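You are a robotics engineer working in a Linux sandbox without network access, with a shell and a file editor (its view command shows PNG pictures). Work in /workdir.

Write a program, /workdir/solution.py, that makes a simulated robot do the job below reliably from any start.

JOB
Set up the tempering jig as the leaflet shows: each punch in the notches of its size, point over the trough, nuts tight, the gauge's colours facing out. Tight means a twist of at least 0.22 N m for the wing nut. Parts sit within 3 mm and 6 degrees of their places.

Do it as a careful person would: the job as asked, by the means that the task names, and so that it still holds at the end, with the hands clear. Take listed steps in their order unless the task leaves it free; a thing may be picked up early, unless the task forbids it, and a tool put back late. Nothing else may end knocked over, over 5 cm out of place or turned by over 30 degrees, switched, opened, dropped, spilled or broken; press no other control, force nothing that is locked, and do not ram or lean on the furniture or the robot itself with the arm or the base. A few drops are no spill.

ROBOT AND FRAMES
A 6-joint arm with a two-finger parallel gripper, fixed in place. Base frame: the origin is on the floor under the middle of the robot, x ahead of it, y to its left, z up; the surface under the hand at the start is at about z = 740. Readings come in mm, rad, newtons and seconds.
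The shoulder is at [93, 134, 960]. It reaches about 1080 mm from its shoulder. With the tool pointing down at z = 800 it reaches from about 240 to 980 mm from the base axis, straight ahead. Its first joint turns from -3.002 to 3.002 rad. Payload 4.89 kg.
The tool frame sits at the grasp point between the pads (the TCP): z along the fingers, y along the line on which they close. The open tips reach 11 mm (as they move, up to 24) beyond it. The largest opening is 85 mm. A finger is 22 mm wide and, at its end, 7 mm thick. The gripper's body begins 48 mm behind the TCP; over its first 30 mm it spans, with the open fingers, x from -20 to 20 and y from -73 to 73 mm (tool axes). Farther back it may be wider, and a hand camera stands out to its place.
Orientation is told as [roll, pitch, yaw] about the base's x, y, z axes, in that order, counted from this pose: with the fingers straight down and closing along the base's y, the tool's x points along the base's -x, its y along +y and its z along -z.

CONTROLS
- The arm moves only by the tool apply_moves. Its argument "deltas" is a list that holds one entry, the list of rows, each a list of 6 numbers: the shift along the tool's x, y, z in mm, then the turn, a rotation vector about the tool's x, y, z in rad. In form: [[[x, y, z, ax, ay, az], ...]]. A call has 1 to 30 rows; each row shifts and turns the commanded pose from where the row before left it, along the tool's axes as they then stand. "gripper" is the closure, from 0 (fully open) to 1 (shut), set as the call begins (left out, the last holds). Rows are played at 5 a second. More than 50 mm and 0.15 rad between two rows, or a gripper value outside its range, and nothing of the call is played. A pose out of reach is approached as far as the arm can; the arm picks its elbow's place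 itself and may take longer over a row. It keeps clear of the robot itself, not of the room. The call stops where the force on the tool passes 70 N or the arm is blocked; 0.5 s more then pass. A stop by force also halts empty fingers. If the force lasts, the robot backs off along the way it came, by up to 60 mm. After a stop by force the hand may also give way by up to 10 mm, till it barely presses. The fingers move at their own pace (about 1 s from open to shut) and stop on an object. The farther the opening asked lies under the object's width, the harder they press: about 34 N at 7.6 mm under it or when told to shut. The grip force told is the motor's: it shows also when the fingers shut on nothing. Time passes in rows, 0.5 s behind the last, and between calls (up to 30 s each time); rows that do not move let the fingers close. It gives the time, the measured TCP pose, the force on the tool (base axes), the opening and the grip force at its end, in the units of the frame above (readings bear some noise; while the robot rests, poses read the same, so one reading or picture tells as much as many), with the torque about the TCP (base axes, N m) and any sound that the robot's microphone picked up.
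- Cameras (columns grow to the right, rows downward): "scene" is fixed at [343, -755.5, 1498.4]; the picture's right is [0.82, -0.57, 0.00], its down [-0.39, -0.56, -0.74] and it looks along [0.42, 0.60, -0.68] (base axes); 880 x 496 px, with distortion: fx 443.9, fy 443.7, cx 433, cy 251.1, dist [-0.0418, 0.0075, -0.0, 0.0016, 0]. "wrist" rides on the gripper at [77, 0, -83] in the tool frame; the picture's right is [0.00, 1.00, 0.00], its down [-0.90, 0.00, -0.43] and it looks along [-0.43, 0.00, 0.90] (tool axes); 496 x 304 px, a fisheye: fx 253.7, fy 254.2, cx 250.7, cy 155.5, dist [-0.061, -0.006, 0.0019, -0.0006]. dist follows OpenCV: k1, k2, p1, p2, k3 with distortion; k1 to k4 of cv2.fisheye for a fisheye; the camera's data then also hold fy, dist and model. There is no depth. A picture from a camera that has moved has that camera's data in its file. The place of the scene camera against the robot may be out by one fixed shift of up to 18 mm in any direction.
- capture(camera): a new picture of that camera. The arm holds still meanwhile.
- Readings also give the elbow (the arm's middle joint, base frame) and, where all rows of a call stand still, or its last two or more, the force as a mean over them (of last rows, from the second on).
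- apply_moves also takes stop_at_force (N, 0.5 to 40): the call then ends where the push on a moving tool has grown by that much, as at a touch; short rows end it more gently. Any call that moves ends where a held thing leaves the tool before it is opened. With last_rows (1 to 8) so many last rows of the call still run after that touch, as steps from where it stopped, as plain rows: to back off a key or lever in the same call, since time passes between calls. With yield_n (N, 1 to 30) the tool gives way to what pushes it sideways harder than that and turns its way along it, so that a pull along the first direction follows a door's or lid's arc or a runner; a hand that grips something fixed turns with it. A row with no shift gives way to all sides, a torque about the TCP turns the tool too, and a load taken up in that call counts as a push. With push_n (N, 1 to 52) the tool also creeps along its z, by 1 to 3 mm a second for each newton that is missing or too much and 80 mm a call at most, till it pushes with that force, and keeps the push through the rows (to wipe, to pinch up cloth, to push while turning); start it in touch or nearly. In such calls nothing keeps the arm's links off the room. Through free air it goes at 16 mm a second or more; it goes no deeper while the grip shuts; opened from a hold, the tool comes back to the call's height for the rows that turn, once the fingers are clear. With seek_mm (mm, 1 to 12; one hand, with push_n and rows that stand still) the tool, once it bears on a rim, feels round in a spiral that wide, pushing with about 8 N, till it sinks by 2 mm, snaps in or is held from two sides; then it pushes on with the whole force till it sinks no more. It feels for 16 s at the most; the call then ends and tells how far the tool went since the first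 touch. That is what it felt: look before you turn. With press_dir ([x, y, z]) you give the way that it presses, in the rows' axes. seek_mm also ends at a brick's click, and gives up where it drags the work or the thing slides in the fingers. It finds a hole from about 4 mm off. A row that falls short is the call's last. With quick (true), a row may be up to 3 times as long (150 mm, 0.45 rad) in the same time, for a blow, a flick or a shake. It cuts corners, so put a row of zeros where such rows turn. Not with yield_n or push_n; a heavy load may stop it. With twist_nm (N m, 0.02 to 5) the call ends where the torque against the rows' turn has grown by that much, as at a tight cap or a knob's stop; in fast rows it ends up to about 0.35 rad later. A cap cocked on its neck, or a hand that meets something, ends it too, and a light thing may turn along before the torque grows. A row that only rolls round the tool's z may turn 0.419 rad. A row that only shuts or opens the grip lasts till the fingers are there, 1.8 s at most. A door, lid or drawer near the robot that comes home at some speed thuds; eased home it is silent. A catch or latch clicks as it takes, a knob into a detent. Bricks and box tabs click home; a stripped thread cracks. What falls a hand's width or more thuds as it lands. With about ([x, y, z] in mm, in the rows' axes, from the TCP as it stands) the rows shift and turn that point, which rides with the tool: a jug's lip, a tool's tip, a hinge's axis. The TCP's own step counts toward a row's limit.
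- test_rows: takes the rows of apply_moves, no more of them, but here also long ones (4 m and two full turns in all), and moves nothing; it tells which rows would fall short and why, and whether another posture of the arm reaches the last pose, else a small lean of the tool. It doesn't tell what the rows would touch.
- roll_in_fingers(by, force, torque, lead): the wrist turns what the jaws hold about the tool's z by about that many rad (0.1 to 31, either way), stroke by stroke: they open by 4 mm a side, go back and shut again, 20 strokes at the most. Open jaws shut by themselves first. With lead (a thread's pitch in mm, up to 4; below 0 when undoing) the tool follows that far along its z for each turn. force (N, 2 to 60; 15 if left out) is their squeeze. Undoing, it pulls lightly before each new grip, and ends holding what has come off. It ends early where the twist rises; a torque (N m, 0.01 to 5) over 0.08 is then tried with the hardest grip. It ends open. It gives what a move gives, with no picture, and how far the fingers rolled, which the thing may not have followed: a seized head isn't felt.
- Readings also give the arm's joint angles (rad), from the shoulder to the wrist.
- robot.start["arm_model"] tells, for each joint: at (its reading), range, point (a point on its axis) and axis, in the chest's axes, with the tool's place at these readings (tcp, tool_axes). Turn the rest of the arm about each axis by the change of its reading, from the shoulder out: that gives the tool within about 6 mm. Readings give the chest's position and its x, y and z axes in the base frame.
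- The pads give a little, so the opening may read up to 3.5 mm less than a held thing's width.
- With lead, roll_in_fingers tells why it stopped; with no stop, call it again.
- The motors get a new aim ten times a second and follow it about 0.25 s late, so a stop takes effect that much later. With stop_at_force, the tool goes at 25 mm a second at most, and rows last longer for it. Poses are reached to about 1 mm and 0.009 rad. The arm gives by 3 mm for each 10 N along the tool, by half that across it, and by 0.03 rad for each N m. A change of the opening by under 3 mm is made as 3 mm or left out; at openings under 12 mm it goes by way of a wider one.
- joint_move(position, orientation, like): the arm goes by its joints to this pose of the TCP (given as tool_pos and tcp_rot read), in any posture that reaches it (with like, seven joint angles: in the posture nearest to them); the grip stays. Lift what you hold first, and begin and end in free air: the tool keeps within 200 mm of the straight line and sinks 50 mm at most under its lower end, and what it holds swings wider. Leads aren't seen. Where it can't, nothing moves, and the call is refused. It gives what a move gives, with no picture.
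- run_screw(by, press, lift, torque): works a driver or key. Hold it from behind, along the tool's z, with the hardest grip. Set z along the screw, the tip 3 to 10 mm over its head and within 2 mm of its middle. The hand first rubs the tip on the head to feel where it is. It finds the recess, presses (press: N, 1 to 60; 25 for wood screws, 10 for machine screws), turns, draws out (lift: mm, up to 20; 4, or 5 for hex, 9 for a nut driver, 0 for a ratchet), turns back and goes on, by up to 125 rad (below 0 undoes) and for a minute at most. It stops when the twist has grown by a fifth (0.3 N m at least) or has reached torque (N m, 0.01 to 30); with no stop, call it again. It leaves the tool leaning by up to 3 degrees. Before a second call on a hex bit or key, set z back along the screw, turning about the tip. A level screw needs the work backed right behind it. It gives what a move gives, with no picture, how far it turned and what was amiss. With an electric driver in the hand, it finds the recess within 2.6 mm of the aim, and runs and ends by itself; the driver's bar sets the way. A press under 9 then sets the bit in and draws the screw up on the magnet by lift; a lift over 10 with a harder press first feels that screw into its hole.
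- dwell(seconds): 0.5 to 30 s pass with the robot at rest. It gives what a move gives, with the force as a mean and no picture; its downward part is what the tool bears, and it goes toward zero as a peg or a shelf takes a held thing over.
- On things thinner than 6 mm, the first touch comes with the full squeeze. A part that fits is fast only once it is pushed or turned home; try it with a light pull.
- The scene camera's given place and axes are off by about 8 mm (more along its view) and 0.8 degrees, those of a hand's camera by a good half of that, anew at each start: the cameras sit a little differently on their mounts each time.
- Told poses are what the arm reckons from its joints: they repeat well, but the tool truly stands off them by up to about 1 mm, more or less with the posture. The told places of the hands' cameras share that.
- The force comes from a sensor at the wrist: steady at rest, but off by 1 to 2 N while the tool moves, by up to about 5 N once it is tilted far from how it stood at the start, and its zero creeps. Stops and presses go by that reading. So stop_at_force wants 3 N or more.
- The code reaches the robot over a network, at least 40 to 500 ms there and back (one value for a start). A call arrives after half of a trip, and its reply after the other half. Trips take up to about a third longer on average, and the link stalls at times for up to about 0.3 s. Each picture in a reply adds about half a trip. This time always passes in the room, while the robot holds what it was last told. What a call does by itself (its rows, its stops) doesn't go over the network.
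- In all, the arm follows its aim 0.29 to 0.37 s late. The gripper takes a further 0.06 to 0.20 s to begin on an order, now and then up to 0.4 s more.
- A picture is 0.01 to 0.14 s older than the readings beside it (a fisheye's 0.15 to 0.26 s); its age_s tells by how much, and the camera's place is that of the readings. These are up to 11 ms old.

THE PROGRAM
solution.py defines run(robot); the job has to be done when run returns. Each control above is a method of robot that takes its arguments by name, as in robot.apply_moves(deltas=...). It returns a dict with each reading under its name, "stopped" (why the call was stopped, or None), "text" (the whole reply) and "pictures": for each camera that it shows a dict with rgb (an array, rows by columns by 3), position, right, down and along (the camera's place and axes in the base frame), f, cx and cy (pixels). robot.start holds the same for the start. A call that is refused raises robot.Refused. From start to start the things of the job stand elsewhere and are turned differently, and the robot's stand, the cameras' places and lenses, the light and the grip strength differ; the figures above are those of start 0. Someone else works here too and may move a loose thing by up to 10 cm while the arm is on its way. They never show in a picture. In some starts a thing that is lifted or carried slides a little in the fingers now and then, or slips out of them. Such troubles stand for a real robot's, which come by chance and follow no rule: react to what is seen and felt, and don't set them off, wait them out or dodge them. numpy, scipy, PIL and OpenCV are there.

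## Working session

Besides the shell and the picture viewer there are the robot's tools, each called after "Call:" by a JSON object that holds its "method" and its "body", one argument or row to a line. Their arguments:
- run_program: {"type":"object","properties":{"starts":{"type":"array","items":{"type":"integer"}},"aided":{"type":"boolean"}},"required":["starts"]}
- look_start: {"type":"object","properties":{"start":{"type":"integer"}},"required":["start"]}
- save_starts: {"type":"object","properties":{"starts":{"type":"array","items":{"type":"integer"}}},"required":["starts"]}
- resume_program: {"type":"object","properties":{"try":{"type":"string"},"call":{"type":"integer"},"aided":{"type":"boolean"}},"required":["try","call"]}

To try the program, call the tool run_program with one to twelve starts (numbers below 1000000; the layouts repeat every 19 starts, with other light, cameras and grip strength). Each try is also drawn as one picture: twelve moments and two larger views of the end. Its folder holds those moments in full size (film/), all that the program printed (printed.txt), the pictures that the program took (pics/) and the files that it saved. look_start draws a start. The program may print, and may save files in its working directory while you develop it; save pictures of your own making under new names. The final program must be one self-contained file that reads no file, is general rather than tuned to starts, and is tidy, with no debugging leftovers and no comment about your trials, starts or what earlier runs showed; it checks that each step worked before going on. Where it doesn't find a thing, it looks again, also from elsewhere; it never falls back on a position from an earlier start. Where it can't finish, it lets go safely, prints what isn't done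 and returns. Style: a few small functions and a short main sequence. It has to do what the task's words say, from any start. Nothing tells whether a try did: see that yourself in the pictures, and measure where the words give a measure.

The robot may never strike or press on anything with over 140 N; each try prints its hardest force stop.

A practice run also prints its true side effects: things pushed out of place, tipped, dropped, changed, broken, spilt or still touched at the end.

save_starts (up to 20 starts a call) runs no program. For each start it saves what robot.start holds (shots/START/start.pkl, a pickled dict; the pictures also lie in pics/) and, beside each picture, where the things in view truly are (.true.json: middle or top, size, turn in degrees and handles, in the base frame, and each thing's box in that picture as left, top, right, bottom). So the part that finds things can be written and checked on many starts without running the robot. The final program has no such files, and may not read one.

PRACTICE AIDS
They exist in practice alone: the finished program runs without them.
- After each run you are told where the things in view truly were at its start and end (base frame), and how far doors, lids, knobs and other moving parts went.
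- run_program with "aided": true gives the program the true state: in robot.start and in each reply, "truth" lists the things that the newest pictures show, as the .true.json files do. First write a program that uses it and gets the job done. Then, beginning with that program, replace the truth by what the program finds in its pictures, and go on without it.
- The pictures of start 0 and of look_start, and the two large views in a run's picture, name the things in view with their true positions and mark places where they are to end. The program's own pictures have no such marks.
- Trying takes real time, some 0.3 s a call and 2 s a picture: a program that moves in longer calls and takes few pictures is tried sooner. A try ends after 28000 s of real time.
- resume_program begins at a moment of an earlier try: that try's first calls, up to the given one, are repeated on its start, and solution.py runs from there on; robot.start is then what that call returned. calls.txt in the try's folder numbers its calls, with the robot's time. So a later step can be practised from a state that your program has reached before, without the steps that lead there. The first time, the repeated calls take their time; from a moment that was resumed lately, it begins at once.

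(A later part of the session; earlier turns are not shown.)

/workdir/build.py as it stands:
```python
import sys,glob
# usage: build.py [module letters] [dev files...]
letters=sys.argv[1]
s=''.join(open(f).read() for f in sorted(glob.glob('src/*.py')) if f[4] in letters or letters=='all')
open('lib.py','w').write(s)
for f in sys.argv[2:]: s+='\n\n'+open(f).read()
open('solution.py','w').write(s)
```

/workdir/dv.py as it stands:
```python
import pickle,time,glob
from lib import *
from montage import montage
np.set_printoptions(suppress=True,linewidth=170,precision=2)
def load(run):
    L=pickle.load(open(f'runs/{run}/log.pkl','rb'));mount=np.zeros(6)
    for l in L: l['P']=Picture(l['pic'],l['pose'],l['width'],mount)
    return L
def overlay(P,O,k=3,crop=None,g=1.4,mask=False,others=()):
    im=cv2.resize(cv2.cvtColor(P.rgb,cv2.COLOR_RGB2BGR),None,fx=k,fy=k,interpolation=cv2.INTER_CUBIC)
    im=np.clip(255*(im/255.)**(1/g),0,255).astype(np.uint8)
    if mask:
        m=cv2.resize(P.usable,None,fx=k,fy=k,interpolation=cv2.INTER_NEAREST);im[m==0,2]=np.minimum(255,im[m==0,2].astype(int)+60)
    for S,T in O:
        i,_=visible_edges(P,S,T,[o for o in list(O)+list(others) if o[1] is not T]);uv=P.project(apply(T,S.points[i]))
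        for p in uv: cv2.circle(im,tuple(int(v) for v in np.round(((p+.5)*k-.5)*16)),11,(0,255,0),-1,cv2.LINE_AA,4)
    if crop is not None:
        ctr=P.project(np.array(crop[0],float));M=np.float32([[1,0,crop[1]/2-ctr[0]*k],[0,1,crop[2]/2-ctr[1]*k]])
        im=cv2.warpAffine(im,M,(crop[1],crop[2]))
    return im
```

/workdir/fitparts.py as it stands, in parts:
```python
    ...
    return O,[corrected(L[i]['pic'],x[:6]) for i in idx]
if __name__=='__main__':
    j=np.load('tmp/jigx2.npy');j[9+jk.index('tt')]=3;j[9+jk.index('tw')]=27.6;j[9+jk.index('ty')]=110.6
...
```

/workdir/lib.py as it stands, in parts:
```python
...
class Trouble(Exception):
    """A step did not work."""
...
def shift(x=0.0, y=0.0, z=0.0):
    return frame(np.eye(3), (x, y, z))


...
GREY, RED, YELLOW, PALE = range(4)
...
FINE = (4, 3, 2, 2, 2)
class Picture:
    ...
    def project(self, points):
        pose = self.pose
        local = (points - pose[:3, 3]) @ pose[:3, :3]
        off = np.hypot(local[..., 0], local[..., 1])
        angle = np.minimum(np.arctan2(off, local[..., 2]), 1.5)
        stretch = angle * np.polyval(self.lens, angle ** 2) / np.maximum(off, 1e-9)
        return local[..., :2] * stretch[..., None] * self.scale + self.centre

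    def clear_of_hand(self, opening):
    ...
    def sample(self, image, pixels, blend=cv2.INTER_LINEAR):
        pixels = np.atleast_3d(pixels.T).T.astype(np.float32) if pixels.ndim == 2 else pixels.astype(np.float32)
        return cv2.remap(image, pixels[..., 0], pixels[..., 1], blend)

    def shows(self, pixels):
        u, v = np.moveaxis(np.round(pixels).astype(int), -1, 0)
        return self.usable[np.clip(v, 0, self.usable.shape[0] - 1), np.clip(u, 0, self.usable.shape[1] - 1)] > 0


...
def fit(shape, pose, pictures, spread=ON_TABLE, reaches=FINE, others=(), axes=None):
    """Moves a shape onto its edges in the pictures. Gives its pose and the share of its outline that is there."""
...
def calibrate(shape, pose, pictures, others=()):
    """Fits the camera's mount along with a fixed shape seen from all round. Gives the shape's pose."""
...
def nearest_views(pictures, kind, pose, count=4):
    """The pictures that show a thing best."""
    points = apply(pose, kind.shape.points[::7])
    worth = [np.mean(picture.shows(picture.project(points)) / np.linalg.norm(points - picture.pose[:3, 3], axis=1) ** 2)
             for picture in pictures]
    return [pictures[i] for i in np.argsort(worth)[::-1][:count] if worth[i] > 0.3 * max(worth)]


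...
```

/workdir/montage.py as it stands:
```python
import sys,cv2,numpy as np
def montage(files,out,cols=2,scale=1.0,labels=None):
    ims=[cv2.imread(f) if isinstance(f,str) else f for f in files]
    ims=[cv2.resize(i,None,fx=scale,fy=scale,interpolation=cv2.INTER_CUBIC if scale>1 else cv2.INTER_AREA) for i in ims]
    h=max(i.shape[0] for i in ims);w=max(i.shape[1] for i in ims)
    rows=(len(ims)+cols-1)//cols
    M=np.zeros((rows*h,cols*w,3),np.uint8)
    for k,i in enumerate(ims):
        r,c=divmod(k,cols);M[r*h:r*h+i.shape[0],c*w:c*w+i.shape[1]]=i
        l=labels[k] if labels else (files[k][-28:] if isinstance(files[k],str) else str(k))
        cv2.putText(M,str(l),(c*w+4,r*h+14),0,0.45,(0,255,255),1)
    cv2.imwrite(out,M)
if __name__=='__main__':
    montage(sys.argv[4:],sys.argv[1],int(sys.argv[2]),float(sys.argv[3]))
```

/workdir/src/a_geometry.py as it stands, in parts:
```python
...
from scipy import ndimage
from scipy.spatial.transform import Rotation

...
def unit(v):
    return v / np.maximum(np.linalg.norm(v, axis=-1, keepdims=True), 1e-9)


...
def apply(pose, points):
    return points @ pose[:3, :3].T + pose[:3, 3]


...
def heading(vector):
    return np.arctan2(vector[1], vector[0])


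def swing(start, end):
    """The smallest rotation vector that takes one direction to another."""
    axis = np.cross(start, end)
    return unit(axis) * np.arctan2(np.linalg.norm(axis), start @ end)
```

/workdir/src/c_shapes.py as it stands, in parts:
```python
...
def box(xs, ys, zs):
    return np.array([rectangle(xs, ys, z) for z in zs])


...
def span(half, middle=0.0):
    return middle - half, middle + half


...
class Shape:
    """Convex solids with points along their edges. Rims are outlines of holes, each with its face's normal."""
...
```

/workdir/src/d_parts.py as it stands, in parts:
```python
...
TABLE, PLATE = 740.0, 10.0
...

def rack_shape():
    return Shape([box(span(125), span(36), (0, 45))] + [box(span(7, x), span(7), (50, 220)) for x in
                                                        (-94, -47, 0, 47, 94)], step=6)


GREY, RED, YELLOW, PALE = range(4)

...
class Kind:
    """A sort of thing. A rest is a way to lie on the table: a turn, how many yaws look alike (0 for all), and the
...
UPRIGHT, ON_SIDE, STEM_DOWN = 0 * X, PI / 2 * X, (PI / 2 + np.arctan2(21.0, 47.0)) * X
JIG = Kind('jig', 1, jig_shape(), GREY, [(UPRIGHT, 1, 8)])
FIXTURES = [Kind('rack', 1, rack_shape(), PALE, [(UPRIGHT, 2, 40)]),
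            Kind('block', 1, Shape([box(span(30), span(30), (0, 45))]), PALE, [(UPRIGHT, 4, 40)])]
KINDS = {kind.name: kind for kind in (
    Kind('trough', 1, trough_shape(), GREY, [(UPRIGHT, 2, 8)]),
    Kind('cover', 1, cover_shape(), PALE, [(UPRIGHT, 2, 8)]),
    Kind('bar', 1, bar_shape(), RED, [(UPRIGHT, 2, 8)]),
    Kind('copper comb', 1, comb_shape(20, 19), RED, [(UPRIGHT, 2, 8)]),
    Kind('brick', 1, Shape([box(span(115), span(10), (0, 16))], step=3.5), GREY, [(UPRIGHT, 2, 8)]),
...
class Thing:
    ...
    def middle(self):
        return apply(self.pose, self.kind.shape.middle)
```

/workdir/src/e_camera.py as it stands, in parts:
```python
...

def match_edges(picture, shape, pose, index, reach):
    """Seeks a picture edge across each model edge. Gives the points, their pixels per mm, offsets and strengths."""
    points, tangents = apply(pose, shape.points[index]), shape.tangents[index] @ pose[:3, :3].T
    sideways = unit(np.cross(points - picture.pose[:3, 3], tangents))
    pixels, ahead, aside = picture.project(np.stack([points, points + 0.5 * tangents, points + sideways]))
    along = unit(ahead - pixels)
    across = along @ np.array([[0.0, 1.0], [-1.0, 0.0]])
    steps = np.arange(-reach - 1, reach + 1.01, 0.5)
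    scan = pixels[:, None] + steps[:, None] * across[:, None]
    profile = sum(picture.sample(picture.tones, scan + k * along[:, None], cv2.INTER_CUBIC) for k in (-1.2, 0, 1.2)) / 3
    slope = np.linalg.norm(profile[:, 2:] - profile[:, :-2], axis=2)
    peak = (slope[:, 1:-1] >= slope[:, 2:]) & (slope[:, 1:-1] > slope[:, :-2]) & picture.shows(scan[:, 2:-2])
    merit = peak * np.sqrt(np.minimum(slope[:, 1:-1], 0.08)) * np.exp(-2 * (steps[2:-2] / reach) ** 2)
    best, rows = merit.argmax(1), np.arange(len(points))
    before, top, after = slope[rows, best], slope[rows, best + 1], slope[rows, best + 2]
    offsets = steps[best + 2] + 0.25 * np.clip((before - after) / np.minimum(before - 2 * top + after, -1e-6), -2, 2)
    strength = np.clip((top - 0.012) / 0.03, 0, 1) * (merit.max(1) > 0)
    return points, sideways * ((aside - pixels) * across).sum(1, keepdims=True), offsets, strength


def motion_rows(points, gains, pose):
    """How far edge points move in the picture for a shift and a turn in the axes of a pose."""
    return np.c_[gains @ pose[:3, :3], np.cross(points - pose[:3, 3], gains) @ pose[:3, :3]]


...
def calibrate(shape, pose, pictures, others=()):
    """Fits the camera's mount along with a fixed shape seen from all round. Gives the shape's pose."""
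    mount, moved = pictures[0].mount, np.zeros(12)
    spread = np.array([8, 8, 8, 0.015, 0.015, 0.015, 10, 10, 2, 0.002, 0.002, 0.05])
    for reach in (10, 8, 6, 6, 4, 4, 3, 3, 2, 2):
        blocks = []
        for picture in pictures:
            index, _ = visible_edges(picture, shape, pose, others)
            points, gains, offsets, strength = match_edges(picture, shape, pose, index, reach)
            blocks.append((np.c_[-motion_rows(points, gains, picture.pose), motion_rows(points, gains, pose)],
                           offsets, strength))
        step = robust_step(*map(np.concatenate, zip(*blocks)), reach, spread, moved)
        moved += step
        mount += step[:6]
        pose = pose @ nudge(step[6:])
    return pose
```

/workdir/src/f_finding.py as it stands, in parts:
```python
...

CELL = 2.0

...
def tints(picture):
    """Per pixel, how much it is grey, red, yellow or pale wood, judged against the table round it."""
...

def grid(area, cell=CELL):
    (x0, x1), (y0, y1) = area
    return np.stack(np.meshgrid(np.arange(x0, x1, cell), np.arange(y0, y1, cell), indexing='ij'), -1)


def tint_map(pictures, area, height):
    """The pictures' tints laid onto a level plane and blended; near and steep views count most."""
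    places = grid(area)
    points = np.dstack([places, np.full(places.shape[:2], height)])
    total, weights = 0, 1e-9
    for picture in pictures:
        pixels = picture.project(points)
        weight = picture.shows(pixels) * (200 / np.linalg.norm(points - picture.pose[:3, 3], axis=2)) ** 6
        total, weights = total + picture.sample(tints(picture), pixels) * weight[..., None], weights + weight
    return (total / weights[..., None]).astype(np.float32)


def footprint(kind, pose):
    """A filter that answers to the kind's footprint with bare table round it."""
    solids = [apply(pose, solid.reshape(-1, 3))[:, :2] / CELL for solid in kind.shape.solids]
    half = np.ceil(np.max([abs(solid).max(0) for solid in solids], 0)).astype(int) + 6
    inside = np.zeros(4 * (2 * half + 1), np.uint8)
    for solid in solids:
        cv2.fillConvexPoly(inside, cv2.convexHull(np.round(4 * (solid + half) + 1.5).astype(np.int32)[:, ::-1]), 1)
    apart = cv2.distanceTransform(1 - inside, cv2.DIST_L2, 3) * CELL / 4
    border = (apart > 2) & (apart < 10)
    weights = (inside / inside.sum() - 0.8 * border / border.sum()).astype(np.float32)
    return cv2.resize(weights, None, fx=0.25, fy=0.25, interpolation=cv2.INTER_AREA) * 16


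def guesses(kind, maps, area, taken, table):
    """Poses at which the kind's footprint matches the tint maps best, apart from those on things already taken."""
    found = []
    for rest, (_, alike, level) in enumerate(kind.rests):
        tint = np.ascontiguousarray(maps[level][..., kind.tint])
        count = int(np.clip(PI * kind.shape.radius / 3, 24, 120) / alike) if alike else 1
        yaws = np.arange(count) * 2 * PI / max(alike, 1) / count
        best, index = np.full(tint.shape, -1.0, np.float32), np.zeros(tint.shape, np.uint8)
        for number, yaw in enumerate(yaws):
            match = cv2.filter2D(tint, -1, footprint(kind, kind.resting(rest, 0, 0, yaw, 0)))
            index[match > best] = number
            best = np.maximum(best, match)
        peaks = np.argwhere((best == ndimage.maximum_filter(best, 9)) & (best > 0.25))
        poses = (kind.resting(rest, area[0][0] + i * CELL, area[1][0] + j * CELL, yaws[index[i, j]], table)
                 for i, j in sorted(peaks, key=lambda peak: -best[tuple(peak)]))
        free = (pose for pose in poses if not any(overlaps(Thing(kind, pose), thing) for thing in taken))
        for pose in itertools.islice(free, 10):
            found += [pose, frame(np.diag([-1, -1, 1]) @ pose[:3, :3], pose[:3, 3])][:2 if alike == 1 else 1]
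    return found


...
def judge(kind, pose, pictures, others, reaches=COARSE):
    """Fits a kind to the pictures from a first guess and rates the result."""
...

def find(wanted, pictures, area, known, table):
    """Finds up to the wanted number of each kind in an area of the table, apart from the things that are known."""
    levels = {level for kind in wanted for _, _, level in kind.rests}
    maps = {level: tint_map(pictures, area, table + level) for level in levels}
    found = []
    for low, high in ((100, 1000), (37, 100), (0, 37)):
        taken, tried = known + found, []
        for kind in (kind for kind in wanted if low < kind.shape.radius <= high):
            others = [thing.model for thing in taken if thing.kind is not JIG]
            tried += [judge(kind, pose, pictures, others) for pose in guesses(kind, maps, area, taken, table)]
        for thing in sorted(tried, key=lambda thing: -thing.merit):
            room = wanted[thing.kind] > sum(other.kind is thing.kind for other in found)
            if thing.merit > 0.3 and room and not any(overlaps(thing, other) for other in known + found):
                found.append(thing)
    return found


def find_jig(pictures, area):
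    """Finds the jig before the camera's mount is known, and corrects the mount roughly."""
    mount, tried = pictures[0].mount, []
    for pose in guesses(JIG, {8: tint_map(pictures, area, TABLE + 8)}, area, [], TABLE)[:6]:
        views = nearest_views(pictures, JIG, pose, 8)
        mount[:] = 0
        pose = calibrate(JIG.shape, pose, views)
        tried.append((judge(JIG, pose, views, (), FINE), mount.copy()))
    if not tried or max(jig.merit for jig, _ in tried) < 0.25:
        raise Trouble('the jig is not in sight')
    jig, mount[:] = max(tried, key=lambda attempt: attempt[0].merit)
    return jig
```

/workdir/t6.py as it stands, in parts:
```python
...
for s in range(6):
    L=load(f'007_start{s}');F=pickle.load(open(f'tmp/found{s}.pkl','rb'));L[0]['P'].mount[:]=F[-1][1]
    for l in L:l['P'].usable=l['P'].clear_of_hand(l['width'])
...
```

```bash
cd /workdir; python - <<'EOF'
import re
s=open('src/d_parts.py').read()
s=s.replace('''def rack_shape():
    return Shape([box(span(125), span(36), (0, 45))] + [box(span(7, x), span(7), (50, 220)) for x in
                                                        (-94, -47, 0, 47, 94)], step=6)


''','')
s=s.replace("Kind('rack', 1, rack_shape(), PALE, [(UPRIGHT, 2, 40)])","Kind('rack', 1, Shape([box(span(128.5), span(40.4), (0, 39))], step=4), PALE, [(UPRIGHT, 2, 40)])")
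open('src/d_parts.py','w').write(s)
s=open('src/c_shapes.py').read()
s=s.replace("- 32.6","- 33.2")
open('src/c_shapes.py','w').write(s)
s=open('src/f_finding.py').read()
s=s.replace('''def footprint(kind, pose):''','''def bare_wood(picture):
    return cv2.erode(picture.usable & (tints(picture).max(2) < 0.3), np.ones((3, 3)))


def table_outline(pictures, area, height):
    """The convex outline of the largest stretch of bare wood."""
    labels, _ = ndimage.label(ndimage.binary_opening(tint_map(pictures, area, height).max(2) < 0.25, iterations=4))
    wood = grid(area)[labels == 1 + np.bincount(labels.ravel())[1:].argmax()]
    return ConvexHull(wood).equations


def within(outline, points, margin=0.0):
    return (points[..., :2] @ outline[:, :2].T + outline[:, 2]).max(-1) < -margin


def clutter(pictures, area, outline, table):
    """Columns of points from the table up to where some picture looks through onto bare wood."""
    feet = grid(area, 6.0)
    feet, levels = feet[within(outline, feet, 10)], []
    woods = [bare_wood(picture) for picture in pictures]
    for height in np.arange(table + 4, table + 270, 8):
        points = np.c_[feet, np.full(len(feet), height)]
        through = sum(picture.sample(wood, picture.project(points), cv2.INTER_NEAREST).ravel()
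                      for picture, wood in zip(pictures, woods))
        feet = feet[through < 2]
        levels.append(points[through < 2])
        if not len(feet):
            break
    return np.concatenate(levels)


def footprint(kind, pose):''')
s=s.replace("def guesses(kind, maps, area, taken, table):","def guesses(kind, maps, area, outline, taken, table):")
s=s.replace("peaks = np.argwhere((best == ndimage.maximum_filter(best, 9)) & (best > 0.25))","peaks = np.argwhere((best == ndimage.maximum_filter(best, 9)) & (best > 0.25) & within(outline, grid(area)))")
s=s.replace("def find(wanted, pictures, area, known, table):","def find(wanted, pictures, area, outline, known, table):")
s=s.replace("guesses(kind, maps, area, taken, table)]","guesses(kind, maps, area, outline, taken, table)]")
s=s.replace('''    for pose in guesses(JIG, {8: tint_map(pictures, area, TABLE + 8)}, area, [], TABLE)[:6]:''','''    maps, outline = {8: tint_map(pictures, area, TABLE + 8)}, table_outline(pictures, area, TABLE)
    for pose in guesses(JIG, maps, area, outline, [], TABLE)[:6]:''')
open('src/f_finding.py','w').write(s)
s=open('src/a_geometry.py').read()
s=s.replace("from scipy.spatial.transform","from scipy.spatial import ConvexHull\nfrom scipy.spatial.transform")
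open('src/a_geometry.py','w').write(s)
EOF
python build.py all
cat > t4.py <<'EOF'
from dv import *
import sys
AREA=((200,1130),(-900,620))
def runname(s): return f'008_start{s}' if s<10 else f'009_start{s}'
def topview(pics,area,things,z=748,cl=None,outline=None):
    G=grid(area,1.25);pts=np.dstack([G,np.full(G.shape[:2],z)]);tot=0;W=1e-12
    for p in pics:
        px=p.project(pts);w=p.shows(px)*(300/np.linalg.norm(pts-p.pose[:3,3],axis=2))**30;tot=tot+p.sample(p.rgb.astype(np.float32),px)*w[...,None];W=W+w
    im=np.clip(255*(tot/W[...,None]/255)**.7,0,255).astype(np.uint8)
    if outline is not None: im[~within(outline,G)]//=2
    im=np.ascontiguousarray(im[::-1,::-1,::-1]);h,w=im.shape[:2]
    f=lambda P:np.c_[w-1-(P[:,1]-area[1][0])/1.25,h-1-(P[:,0]-area[0][0])/1.25]
    if cl is not None:
        col=cv2.applyColorMap(np.clip(cl[:,2]-740,0,255).astype(np.uint8)[:,None],cv2.COLORMAP_JET)[:,0]
        for p,c in zip(f(cl).astype(int),col): cv2.circle(im,(int(p[0]),int(p[1])),1,tuple(int(v) for v in c),-1)
    for t in things:
        for s in t.kind.shape.solids: cv2.polylines(im,[cv2.convexHull(np.round(f(apply(t.pose,s.reshape(-1,3)))).astype(np.int32))],True,(0,255,0),1)
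        cv2.putText(im,f'{t.kind.name[:5]} {t.merit:.2f}',tuple(int(v) for v in f(t.middle[None])[0]+(8,-8)),0,.5,(255,255,0),1)
    return im
def work(s):
    cv2.setNumThreads(1)
    L=load(runname(s));t=time.time();S=[l['P'] for l in L if l['tag']=='survey']
    jig=find_jig(S,AREA)
    jig.pose=calibrate(*jig.model,[l['P'] for l in L if l['tag']=='jig'])
    for l in L:l['P'].usable=l['P'].clear_of_hand(l['width']);l['P'].cache={}
    t1=time.time()-t;tab=jig.pose[2,3];out=table_outline(S,AREA,tab)
    F=find({k:k.count for k in [*FIXTURES,*KINDS.values()]},S,AREA,out,[jig],tab)
    cl=clutter(S,AREA,out,tab)
    print(s,jig.pose[:3,3],round(heading(jig.pose[:3,0])*1e3,1),len(F),round(t1),round(time.time()-t),len(cl),sorted((round(f.merit,2),f.kind.name) for f in F)[:3],flush=True)
    pickle.dump(dict(things=[(x.kind.name,x.pose,x.merit) for x in [jig]+F],mount=L[0]['P'].mount,outline=out,clutter=cl),open(f'tmp/found{s}.pkl','wb'))
    cv2.imwrite(f'tmp/top{s}.png',topview(S,AREA,[jig]+F,cl=cl,outline=out))
if __name__=='__main__':
    from multiprocessing import Pool
    Pool(2).map(work,list(eval(sys.argv[1])),1)
EOF
export OMP_NUM_THREADS=1 OPENBLAS_NUM_THREADS=1; python t4.py "range(19)"; python -c "
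from dv import *
montage([cv2.imread(f'tmp/top{s}.png') for s in range(4)],'tmp/a.png',2,0.8)"
```

```text
0 [696.19 -54.81 740.49] -0.8 22 8 27 100137 [(np.float64(0.49), 'steel comb'), (np.float64(0.51), 'sleeve'), (np.float64(0.52), 'small punch')]
1 [ 694.37 -105.04  740.6 ] -0.8 22 8 29 83583 [(np.float64(0.43), 'nut'), (np.float64(0.44), 'trough'), (np.float64(0.45), 'thermometer')]
2 [592.52   0.48 740.42] 15.2 22 8 28 130093 [(np.float64(0.35), 'rack'), (np.float64(0.35), 'sleeve'), (np.float64(0.35), 'sleeve')]
3 [ 695.34 -105.17  740.71] 0.2 22 7 28 88993 [(np.float64(0.34), 'thermometer'), (np.float64(0.46), 'rack'), (np.float64(0.48), 'collar')]
4 [ 644.67 -205.77  741.12] -0.2 22 8 28 95047 [(np.float64(0.31), 'thermometer'), (np.float64(0.56), 'rack'), (np.float64(0.6), 'block')]
5 [ 695.73 -155.36  740.72] -0.1 22 8 28 84658 [(np.float64(0.44), 'rack'), (np.float64(0.48), 'large punch'), (np.float64(0.49), 'trough')]
6 [695.77  -5.08 740.65] 0.0 22 8 28 105257 [(np.float64(0.4), 'sleeve'), (np.float64(0.45), 'medium punch'), (np.float64(0.48), 'copper comb')]
7 [ 645.19 -155.77  741.36] -1.3 22 7 27 111918 [(np.float64(0.32), 'thermometer'), (np.float64(0.45), 'small punch'), (np.float64(0.47), 'rack')]
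8 [ 594.97 -155.11  739.88] 1.9 21 7 27 80132 [(np.float64(0.39), 'sleeve'), (np.float64(0.42), 'rack'), (np.float64(0.44), 'large punch')]
9 [ 596.03 -206.1   742.3 ] -0.6 22 8 27 77960 [(np.float64(0.49), 'rack'), (np.float64(0.54), 'sleeve'), (np.float64(0.55), 'large punch')]
10 [ 695.23 -205.32  741.38] 0.1 22 8 28 60600 [(np.float64(0.34), 'large punch'), (np.float64(0.45), 'thermometer'), (np.float64(0.46), 'trough')]
11 [ 645.56 -104.41  741.73] 2.5 20 8 30 140567 [(np.float64(0.45), 'sleeve'), (np.float64(0.58), 'bar'), (np.float64(0.58), 'gauge')]
12 [695.91 -54.68 741.14] -2.1 21 8 29 130258 [(np.float64(0.43), 'medium punch'), (np.float64(0.47), 'large punch'), (np.float64(0.48), 'rack')]
13 [ 644.99 -154.92  740.95] 1.2 22 8 29 119050 [(np.float64(0.55), 'rack'), (np.float64(0.57), 'large punch'), (np.float64(0.58), 'sleeve')]
14 [ 644.8  -155.11  740.63] 1.4 22 8 30 110505 [(np.float64(0.42), 'sleeve'), (np.float64(0.45), 'thermometer'), (np.float64(0.57), 'rack')]
15 [ 646.5  -154.23  740.79] 2.2 22 8 32 76057 [(np.float64(0.45), 'rack'), (np.float64(0.59), 'sleeve'), (np.float64(0.59), 'thermometer')]
16 [693.96 -54.61 740.82] 1.4 22 9 32 82586 [(np.float64(0.34), 'thermometer'), (np.float64(0.47), 'rack'), (np.float64(0.62), 'block')]
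17 [ 644.38 -104.82  740.6 ] 2.0 21 8 31 103587 [(np.float64(0.45), 'rack'), (np.float64(0.46), 'gauge'), (np.float64(0.58), 'sleeve')]
18 [ 644.73 -104.66  740.83] 1.5 22 8 30 92836 [(np.float64(0.45), 'thermometer'), (np.float64(0.47), 'rack'), (np.float64(0.59), 'gauge')]
```

View /workdir/tmp/a.png

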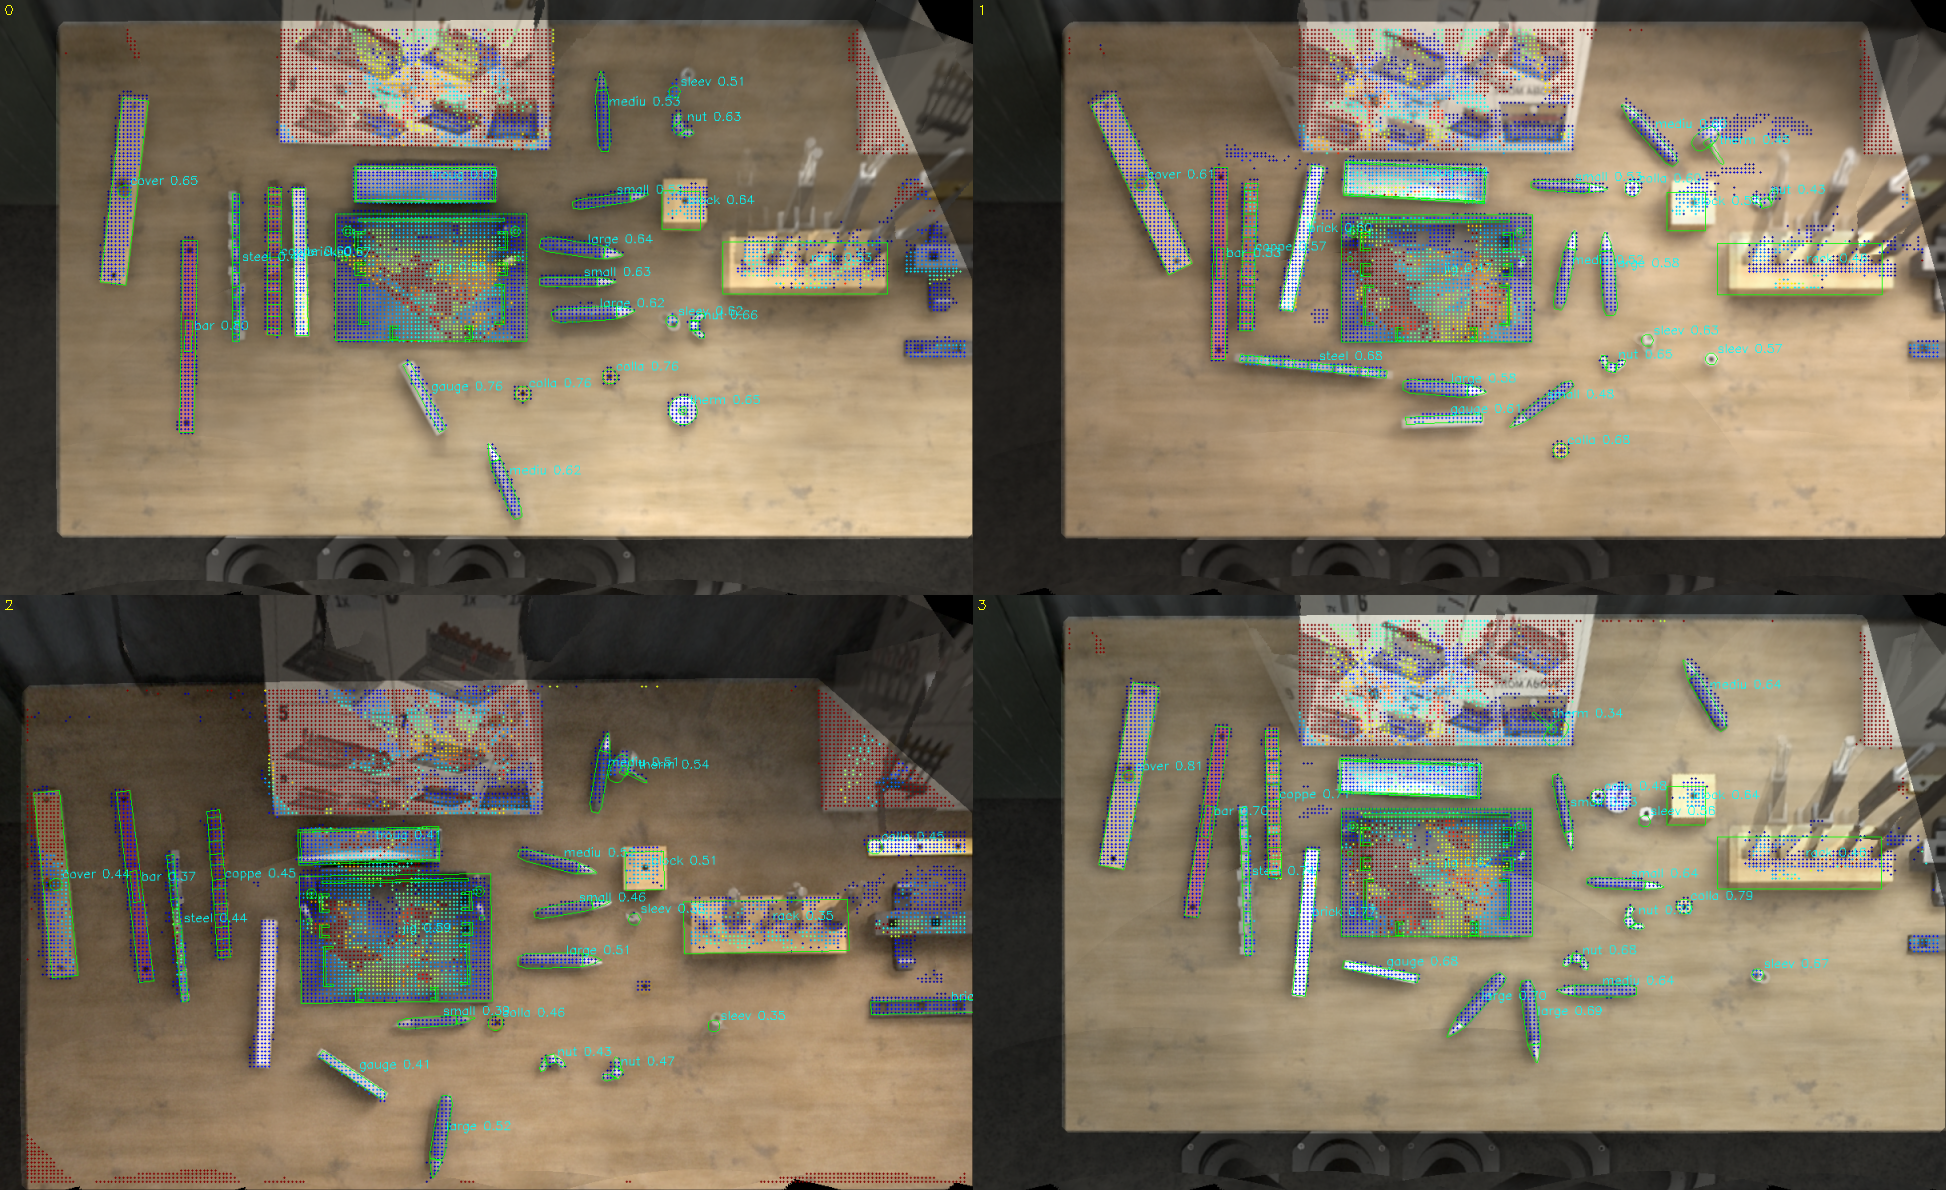

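```bash
cd /workdir; export OMP_NUM_THREADS=1 OPENBLAS_NUM_THREADS=1; cat > t7.py <<'EOF'
from dv import *
from t4 import runname,AREA
import sys
def work(s):
    cv2.setNumThreads(1)
    L=load(runname(s));S=[l['P'] for l in L if l['tag']=='survey'];C=[l['P'] for l in L if l['tag']=='jig'];mount=S[0].mount
    maps,outline={8:tint_map(S,AREA,TABLE+8)},table_outline(S,AREA,TABLE)
    G=guesses(JIG,maps,AREA,outline,[],TABLE)[:2]
    G=[g for g in G if g[0,0]>0][0]
    res=[]
    t=time.time()
    for d in ((0,0),(6,0),(-6,0),(0,6),(0,-6)):
        mount[:]=0;p=calibrate(JIG.shape,shift(*d)@G,C+nearest_views(S,JIG,G,4));sup=fit(JIG.shape,p,C,(.01,.01,.01,1e-5,1e-5,1e-5),(2,))[1]
        res.append((sup,p,mount.copy()))
    print(s,G[:2,3],round(heading(G[:3,0])*1e3),round(time.time()-t,1),' | '.join(f'{r[0]:.2f} {r[1][0,3]:.1f} {r[1][1,3]:.1f} {r[1][2,3]:.1f} {heading(r[1][:3,0])*1e3:.1f}' for r in res),flush=True)
from multiprocessing import Pool
Pool(2).map(work,range(19),1)
EOF
python t7.py
```

```text
0 [700. -60.] 0 4.8 0.62 696.2 -54.8 740.5 -0.4 | 0.53 697.0 -56.1 740.8 -2.2 | 0.62 696.2 -54.8 740.5 -0.4 | 0.62 696.2 -54.8 740.5 -0.4 | 0.62 696.3 -55.1 740.5 -0.8
1 [ 688. -104.] 0 5.0 0.53 694.3 -105.1 740.6 -0.6 | 0.53 694.3 -105.1 740.6 -0.6 | 0.35 688.9 -104.9 739.0 0.8 | 0.40 692.0 -103.3 739.7 1.3 | 0.47 693.7 -105.5 740.3 -1.1
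3 [ 694. -104.] 0 4.6 0.72 695.3 -105.2 740.7 0.4 | 0.72 695.3 -105.2 740.7 0.4 | 0.72 695.3 -105.2 740.7 0.4 | 0.72 695.3 -105.2 740.7 0.4 | 0.72 695.3 -105.2 740.7 0.4
2 [590.   0.] 0 5.1 0.51 593.0 -2.5 740.2 1.0 | 0.61 594.7 -3.5 740.7 1.1 | 0.34 586.2 1.1 738.6 1.6 | 0.44 590.9 0.2 739.8 0.5 | 0.60 594.5 -3.3 740.6 1.0
4 [ 640. -210.] 0 4.4 0.64 644.7 -205.8 741.1 0.2 | 0.64 644.7 -205.8 741.1 0.2 | 0.37 639.6 -208.5 740.2 -1.0 | 0.64 644.7 -205.8 741.1 0.2 | 0.64 644.7 -205.8 741.1 0.2
5 [ 690. -152.] 0 4.1 0.58 695.7 -155.4 740.7 -0.4 | 0.58 695.7 -155.4 740.7 -0.4 | 0.40 692.3 -151.9 737.5 -0.5 | 0.58 695.7 -155.4 740.7 -0.4 | 0.58 695.7 -155.4 740.7 -0.4
7 [ 642. -152.] 0 4.4 0.63 645.2 -155.6 741.4 0.9 | 0.63 645.2 -155.6 741.4 0.9 | 0.63 645.2 -155.6 741.4 0.9 | 0.63 645.2 -155.6 741.4 0.9 | 0.63 645.2 -155.6 741.4 0.9
6 [698.   0.] 0 4.6 0.41 697.9 -3.3 741.2 2.4 | 0.40 698.7 -2.2 741.4 3.8 | 0.53 695.8 -5.1 740.7 -0.5 | 0.40 698.5 -2.3 741.4 4.0 | 0.53 695.8 -5.1 740.7 -0.6
8 [ 592. -156.] 0 4.5 0.57 595.0 -155.2 740.0 -0.4 | 0.57 595.0 -155.2 740.0 -0.4 | 0.35 588.9 -155.5 738.5 -7.2 | 0.57 595.0 -155.2 740.0 -0.4 | 0.57 595.0 -155.2 739.9 -0.4
9 [ 592. -206.] 0 4.7 0.67 596.0 -206.1 742.3 0.4 | 0.67 596.0 -206.1 742.3 0.5 | 0.67 596.0 -206.1 742.3 0.4 | 0.67 596.0 -206.1 742.3 0.5 | 0.67 596.0 -206.1 742.3 0.5
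10 [ 696. -204.] 0 4.4 0.59 695.2 -205.3 741.3 -0.0 | 0.59 695.2 -205.3 741.3 -0.1 | 0.59 695.2 -205.3 741.3 -0.1 | 0.59 695.2 -205.3 741.3 -0.0 | 0.59 695.2 -205.3 741.3 -0.0
11 [ 646. -110.] 0 4.7 0.65 645.6 -104.5 741.7 1.8 | 0.65 645.6 -104.5 741.8 1.8 | 0.65 645.6 -104.5 741.7 1.8 | 0.65 645.6 -104.5 741.7 1.8 | 0.65 645.6 -104.5 741.7 1.8
12 [688. -52.] 0 4.9 0.37 692.2 -52.7 740.7 2.5 | 0.50 695.6 -54.2 741.0 1.4 | 0.29 687.2 -51.6 740.3 -1.6 | 0.34 689.7 -51.2 740.1 3.2 | 0.42 693.7 -55.9 740.6 1.4
13 [ 646. -152.] 0 4.3 0.64 645.0 -154.9 740.9 1.5 | 0.64 645.0 -154.9 740.9 1.5 | 0.64 645.0 -154.9 740.9 1.5 | 0.64 645.0 -154.9 740.9 1.5 | 0.64 645.0 -154.9 740.9 1.5
14 [ 648. -150.] 0 4.5 0.70 644.8 -155.1 740.6 1.2 | 0.70 644.8 -155.1 740.6 1.2 | 0.70 644.8 -155.1 740.6 1.2 | 0.70 644.8 -155.1 740.6 1.2 | 0.70 644.8 -155.1 740.6 1.2
15 [ 640. -156.] 0 4.9 0.71 646.5 -154.2 740.8 2.8 | 0.71 646.5 -154.2 740.8 2.8 | 0.40 640.5 -155.4 738.4 2.3 | 0.71 646.5 -154.2 740.8 2.8 | 0.71 646.5 -154.2 740.8 2.8
17 [ 640. -106.] 0 4.5 0.69 644.4 -104.8 740.6 1.3 | 0.69 644.4 -104.8 740.6 1.3 | 0.69 644.4 -104.8 740.6 1.3 | 0.69 644.4 -104.8 740.6 1.3 | 0.69 644.4 -104.8 740.6 1.3
16 [690. -54.] 0 5.1 0.71 694.0 -54.6 740.8 1.5 | 0.71 694.0 -54.6 740.8 1.5 | 0.50 691.2 -55.4 737.2 2.5 | 0.71 694.0 -54.6 740.8 1.5 | 0.71 694.0 -54.6 740.8 1.5
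18 [ 642. -104.] 0 4.7 0.70 644.7 -104.7 740.9 1.5 | 0.70 644.7 -104.7 740.9 1.5 | 0.70 644.7 -104.7 740.8 1.5 | 0.70 644.7 -104.7 740.8 1.5 | 0.70 644.7 -104.7 740.8 1.5
```

```bash
cd /workdir; export OMP_NUM_THREADS=1 OPENBLAS_NUM_THREADS=1; python - <<'EOF'
s=open('src/e_camera.py').read()
old=s[s.index("def match_edges"):s.index("def motion_rows")]
new='''def common_slide(slopes, across, slide):
    """The offsets across the edges that belong to the one shift in the picture with most edge strength."""
    offsets = grid((span(slide), span(slide)), 1.0).reshape(-1, 2) @ across[::2].T
    columns = np.clip(np.round(2 * offsets).astype(int) + slopes.shape[1] // 2, 0, slopes.shape[1] - 1)
    best = slopes[::2][np.arange(offsets.shape[1]), columns].sum(1).argmax()
    return across @ grid((span(slide), span(slide)), 1.0).reshape(-1, 2)[best]


def match_edges(picture, shape, pose, index, reach, slide=0):
    """Seeks a picture edge across each model edge, within reach of a common slide (both in pixels). Gives the points,
    their pixels per mm, offsets and strengths."""
    points, tangents = apply(pose, shape.points[index]), shape.tangents[index] @ pose[:3, :3].T
    sideways = unit(np.cross(points - picture.pose[:3, 3], tangents))
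    pixels, ahead, aside = picture.project(np.stack([points, points + 0.5 * tangents, points + sideways]))
    along = unit(ahead - pixels)
    across = along @ np.array([[0.0, 1.0], [-1.0, 0.0]])
    steps = np.arange(-reach - slide - 1, reach + slide + 1.01, 0.5)
    scan = pixels[:, None] + steps[:, None] * across[:, None]
    profile = sum(picture.sample(picture.tones, scan + k * along[:, None], cv2.INTER_CUBIC) for k in (-1.2, 0, 1.2)) / 3
    slope = np.linalg.norm(profile[:, 2:] - profile[:, :-2], axis=2)
    merit = np.sqrt(np.minimum(slope[:, 1:-1], 0.08)) * picture.shows(scan[:, 2:-2])
    expected = common_slide(merit, across, slide)[:, None] if slide else 0
    merit *= (slope[:, 1:-1] >= slope[:, 2:]) & (slope[:, 1:-1] > slope[:, :-2]) & (abs(steps[2:-2] - expected) < reach)
    best, rows = (merit * np.exp(-2 * ((steps[2:-2] - expected) / reach) ** 2)).argmax(1), np.arange(len(points))
    before, top, after = slope[rows, best], slope[rows, best + 1], slope[rows, best + 2]
    offsets = steps[best + 2] + 0.25 * np.clip((before - after) / np.minimum(before - 2 * top + after, -1e-6), -2, 2)
    strength = np.clip((top - 0.012) / 0.03, 0, 1) * (merit.max(1) > 0)
    return points, sideways * ((aside - pixels) * across).sum(1, keepdims=True), offsets, strength


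'''
s=s.replace(old,new)
s=s.replace('''    for reach in (10, 8, 6, 6, 4, 4, 3, 3, 2, 2):''','''    for reach, slide in ((3, 18), (3, 10), (3, 6), (3, 0), (3, 0), (2, 0), (2, 0)):''')
s=s.replace("match_edges(picture, shape, pose, index, reach)\n            blocks","match_edges(picture, shape, pose, index, reach, slide)\n            blocks")
s=s.replace("zip(*blocks)), reach, spread","zip(*blocks)), reach + slide / 2, spread")
open('src/e_camera.py','w').write(s)
s=open('src/f_finding.py').read()
g=s[s.index("def grid("):s.index("def tint_map")]
s=s.replace(g,'')
open('src/f_finding.py','w').write(s)
s=open('src/a_geometry.py').read()
s=s.replace('def swing(',g.replace('cell=CELL','cell')+'def swing(')
open('src/a_geometry.py','w').write(s)
s=open('src/f_finding.py').read()
s=s.replace("grid(area)","grid(area, CELL)")
open('src/f_finding.py','w').write(s)
EOF
python build.py all; sed -i 's/for d in ((0,0),(6,0),(-6,0),(0,6),(0,-6))/for d in ((0,0),(5,0),(-4,4))/' t7.py; python t7.py
```

```text
1 [ 688. -104.] 0 2.5 0.53 694.3 -105.1 740.6 -0.7 | 0.53 694.3 -105.1 740.6 -0.7 | 0.53 694.3 -105.1 740.6 -0.7
0 [700. -60.] 0 2.8 0.62 696.2 -54.8 740.5 -0.4 | 0.62 696.2 -54.8 740.5 -0.4 | 0.62 696.2 -54.8 740.5 -0.4
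3 [ 694. -104.] 0 2.6 0.72 695.3 -105.2 740.7 0.4 | 0.72 695.3 -105.2 740.7 0.4 | 0.72 695.3 -105.2 740.7 0.4
2 [590.   0.] 0 2.8 0.67 595.2 -4.6 740.9 0.7 | 0.67 595.2 -4.6 740.9 0.7 | 0.67 595.2 -4.6 740.9 0.7
4 [ 640. -210.] 0 2.5 0.64 644.7 -205.8 741.1 0.2 | 0.64 644.7 -205.8 741.1 0.2 | 0.64 644.7 -205.8 741.1 0.2
5 [ 690. -152.] 0 2.5 0.58 695.7 -155.4 740.7 -0.4 | 0.58 695.7 -155.4 740.7 -0.4 | 0.58 695.7 -155.4 740.7 -0.3
6 [698.   0.] 0 2.4 0.53 695.8 -5.1 740.7 -0.6 | 0.53 695.8 -5.1 740.7 -0.6 | 0.53 695.8 -5.1 740.7 -0.6
7 [ 642. -152.] 0 2.4 0.63 645.2 -155.6 741.4 1.0 | 0.63 645.2 -155.6 741.4 1.0 | 0.63 645.2 -155.6 741.4 1.0
8 [ 592. -156.] 0 2.3 0.57 595.0 -155.2 740.0 -0.4 | 0.57 595.0 -155.2 740.0 -0.4 | 0.57 595.0 -155.2 739.9 -0.5
9 [ 592. -206.] 0 2.6 0.67 596.0 -206.1 742.3 0.5 | 0.67 596.0 -206.1 742.3 0.5 | 0.67 596.0 -206.1 742.3 0.5
10 [ 696. -204.] 0 2.3 0.59 695.2 -205.4 741.3 0.1 | 0.59 695.2 -205.4 741.3 0.0 | 0.59 695.2 -205.4 741.3 0.1
11 [ 646. -110.] 0 2.4 0.65 645.6 -104.4 741.7 1.8 | 0.65 645.6 -104.4 741.8 1.8 | 0.65 645.6 -104.4 741.7 1.8
13 [ 646. -152.] 0 2.5 0.64 645.0 -154.9 740.9 1.5 | 0.64 645.0 -154.9 740.9 1.5 | 0.64 645.0 -154.9 740.9 1.5
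12 [688. -52.] 0 2.7 0.52 695.8 -54.7 741.1 0.5 | 0.52 695.8 -54.7 741.1 0.5 | 0.52 695.8 -54.7 741.1 0.6
14 [ 648. -150.] 0 2.5 0.70 644.8 -155.1 740.6 1.2 | 0.70 644.8 -155.1 740.6 1.3 | 0.70 644.8 -155.1 740.6 1.2
15 [ 640. -156.] 0 2.6 0.71 646.5 -154.2 740.8 2.8 | 0.71 646.5 -154.2 740.8 2.8 | 0.71 646.5 -154.2 740.8 2.8
16 [690. -54.] 0 2.7 0.71 693.9 -54.6 740.8 1.6 | 0.71 694.0 -54.6 740.8 1.6 | 0.71 693.9 -54.6 740.8 1.5
17 [ 640. -106.] 0 2.6 0.69 644.4 -104.8 740.6 1.4 | 0.69 644.4 -104.8 740.6 1.4 | 0.69 644.4 -104.8 740.6 1.4
18 [ 642. -104.] 0 2.4 0.70 644.7 -104.7 740.8 1.6 | 0.70 644.7 -104.7 740.8 1.6 | 0.70 644.7 -104.7 740.8 1.5
```

```bash
cd /workdir; export OMP_NUM_THREADS=1 OPENBLAS_NUM_THREADS=1; python - <<'EOF'
s=open('src/f_finding.py').read()
a=s.index("def bare_wood");b=s.index("def footprint")
s=s[:a]+'''class Table:
    """The table's height and outline, and the large things that stand on it besides the jig."""

    def __init__(self, pictures, height):
        self.height = height
        wood = ndimage.binary_opening(tint_map(pictures, AREA, height).max(2) < 0.25, iterations=4)
        labels, _ = ndimage.label(wood)
        self.outline = ConvexHull(grid(AREA, CELL)[labels == 1 + np.bincount(labels.ravel())[1:].argmax()]).equations
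        self.covered = ndimage.binary_opening(tint_map(pictures, AREA, height)[..., GREY] > 0.4, np.ones((3, 3)))
        self.stands = np.zeros_like(wood)

    def bears(self, points, margin=0.0):
        """Which points lie over the table's top, the margin or more from its edge, and not under a stand."""
        cells = np.clip(((points[..., :2] - np.array(AREA)[:, 0]) / CELL).astype(int), 0, np.array(self.stands.shape) - 1)
        inside = (points[..., :2] @ self.outline[:, :2].T + self.outline[:, 2]).max(-1) < -margin
        return inside & ~self.stands[cells[..., 0], cells[..., 1]]

    def find_stands(self, jig):
        """Takes what is wide and grey, apart from the jig, for stands that lean away from the robot like leaflets."""
        places = grid(AREA, CELL)
        apart = (abs(places - jig.middle[:2]) > (195, 165)).any(-1) & self.bears(places, -20)
        solid = ndimage.binary_fill_holes(ndimage.binary_closing(self.covered & apart, np.ones((5, 5))))
        self.stands = ndimage.binary_opening(solid, np.ones((45, 45)))
        tops = np.minimum(30 + 2.5 * CELL * np.cumsum(self.stands, 0), 280) * self.stands
        levels = [np.c_[places[::4, ::4][tops[::4, ::4] > z], np.full((tops[::4, ::4] > z).sum(), self.height + z)]
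                  for z in range(0, 280, 10)]
        return np.concatenate(levels)


'''+s[b:]
s=s.replace("CELL = 2.0","AREA, CELL = ((180, 1140), (-900, 640)), 2.0")
s=s.replace("def guesses(kind, maps, area, outline, taken, table):","def guesses(kind, maps, area, table, taken):")
s=s.replace("within(outline, grid(area, CELL))","table.bears(grid(area, CELL))")
s=s.replace("yaws[index[i, j]], table)","yaws[index[i, j]], table.height)")
s=s.replace("def find(wanted, pictures, area, outline, known, table):","def find(wanted, pictures, area, table, known):")
s=s.replace("tint_map(pictures, area, table + level)","tint_map(pictures, area, table.height + level)")
s=s.replace("guesses(kind, maps, area, outline, taken, table)]","guesses(kind, maps, area, table, taken)]")
s=s.replace('''                found.append(thing)
''','''                slid = [judge(thing.kind, thing.pose @ shift(x), pictures, ()) for x in (-15, -7, 7, 15) if low]
                found.append(max([thing] + slid, key=lambda thing: thing.merit))
''')
a=s.index("def find_jig")
s=s[:a]+'''def find_jig(pictures):
    """Finds the jig before the camera's mount is known, and corrects the mount roughly."""
    mount, tried = pictures[0].mount, []
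    for pose in guesses(JIG, {8: tint_map(pictures, AREA, TABLE + 8)}, AREA, Table(pictures, TABLE), [])[:6]:
        views = nearest_views(pictures, JIG, pose, 8)
        mount[:] = 0
        pose = calibrate(JIG.shape, pose, views)
        tried.append((judge(JIG, pose, views, (), FINE), mount.copy()))
    if not tried or max(jig.merit for jig, _ in tried) < 0.25:
        raise Trouble('the jig is not in sight')
    jig, mount[:] = max(tried, key=lambda attempt: attempt[0].merit)
    return jig
'''
open('src/f_finding.py','w').write(s)
s=open('t4.py').read()
s=s.replace("AREA=((200,1130),(-900,620))\n","")
s=s.replace("im[~within(outline,G)]//=2","im[~outline.bears(G)]//=2")
s=s.replace("find_jig(S,AREA)","find_jig(S)").replace("if l['tag']=='jig'])","if l['tag']=='jig']+nearest_views(S,JIG,jig.pose))")
s=s.replace("out=table_outline(S,AREA,tab)","out=Table(S,tab);cl=out.find_stands(jig)").replace("S,AREA,out,[jig],tab)","S,AREA,out,[jig])").replace("    cl=clutter(S,AREA,out,tab)\n","")
s=s.replace("sorted((round(f.merit,2),f.kind.name) for f in F)[:3]","sorted((round(float(f.merit),2),f.kind.name) for f in F)[:2],[k.name for k in [*FIXTURES,*KINDS.values()] if sum(f.kind is k for f in F)<k.count]")
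s=s.replace("[jig]+F,cl=cl,","[jig]+F,")
open('t4.py','w').write(s)
EOF
python build.py all;  python t4.py "range(19)"; python -c "
from dv import *
montage([cv2.imread(f'tmp/top{s}.png')[:,350:] for s in (3,4,7,8,11,12)],'tmp/a.png',3,0.75)"
```

```text
0 [696.18 -54.82 740.45] -0.5 22 6 26 17844 [(0.49, 'steel comb'), (0.51, 'sleeve')] []
1 [ 694.33 -105.05  740.56] -0.7 22 7 26 11272 [(0.43, 'nut'), (0.45, 'trough')] []
2 [595.21  -4.6  740.91] 0.7 22 7 25 28346 [(0.45, 'rack'), (0.55, 'medium punch')] []
3 [ 695.35 -105.2   740.7 ] 0.5 22 7 25 16760 [(0.32, 'thermometer'), (0.49, 'collar')] []
4 [ 644.65 -205.78  741.05] 0.3 22 7 26 29300 [(0.31, 'thermometer'), (0.56, 'rack')] []
5 [ 695.71 -155.39  740.66] -0.2 22 6 26 11873 [(0.48, 'large punch'), (0.48, 'trough')] []
6 [695.82  -5.07 740.69] -0.6 22 7 25 9431 [(0.38, 'sleeve'), (0.45, 'medium punch')] []
7 [ 645.19 -155.65  741.35] 1.1 21 6 24 36476 [(0.37, 'small punch'), (0.55, 'sleeve')] ['thermometer']
9 [ 596.01 -206.08  742.26] 0.4 22 7 24 9792 [(0.48, 'rack'), (0.55, 'large punch')] []
8 [ 594.99 -155.23  740.  ] -0.5 22 7 25 0 [(0.34, 'thermometer'), (0.39, 'sleeve')] []
10 [ 695.21 -205.35  741.4 ] -0.1 22 7 25 0 [(0.35, 'large punch'), (0.44, 'thermometer')] []
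11 [ 645.59 -104.46  741.71] 1.8 20 7 26 33700 [(0.44, 'sleeve'), (0.58, 'gauge')] ['rack', 'block']
12 [695.8  -54.74 741.08] 0.6 21 7 25 33188 [(0.48, 'large punch'), (0.52, 'sleeve')] ['thermometer']
13 [ 644.98 -154.94  740.91] 1.5 22 7 25 36130 [(0.55, 'rack'), (0.57, 'large punch')] []
14 [ 644.8  -155.18  740.62] 1.3 22 6 23 34649 [(0.42, 'sleeve'), (0.44, 'thermometer')] []
15 [ 646.5  -154.23  740.8 ] 2.9 22 6 24 14472 [(0.55, 'rack'), (0.58, 'thermometer')] []
16 [693.94 -54.63 740.85] 1.6 22 6 24 3766 [(0.34, 'thermometer'), (0.51, 'rack')] []
17 [ 644.38 -104.84  740.58] 1.4 21 6 23 28748 [(0.47, 'gauge'), (0.55, 'rack')] ['thermometer']
18 [ 644.71 -104.69  740.83] 1.6 22 6 24 22504 [(0.45, 'thermometer'), (0.56, 'rack')] []
```

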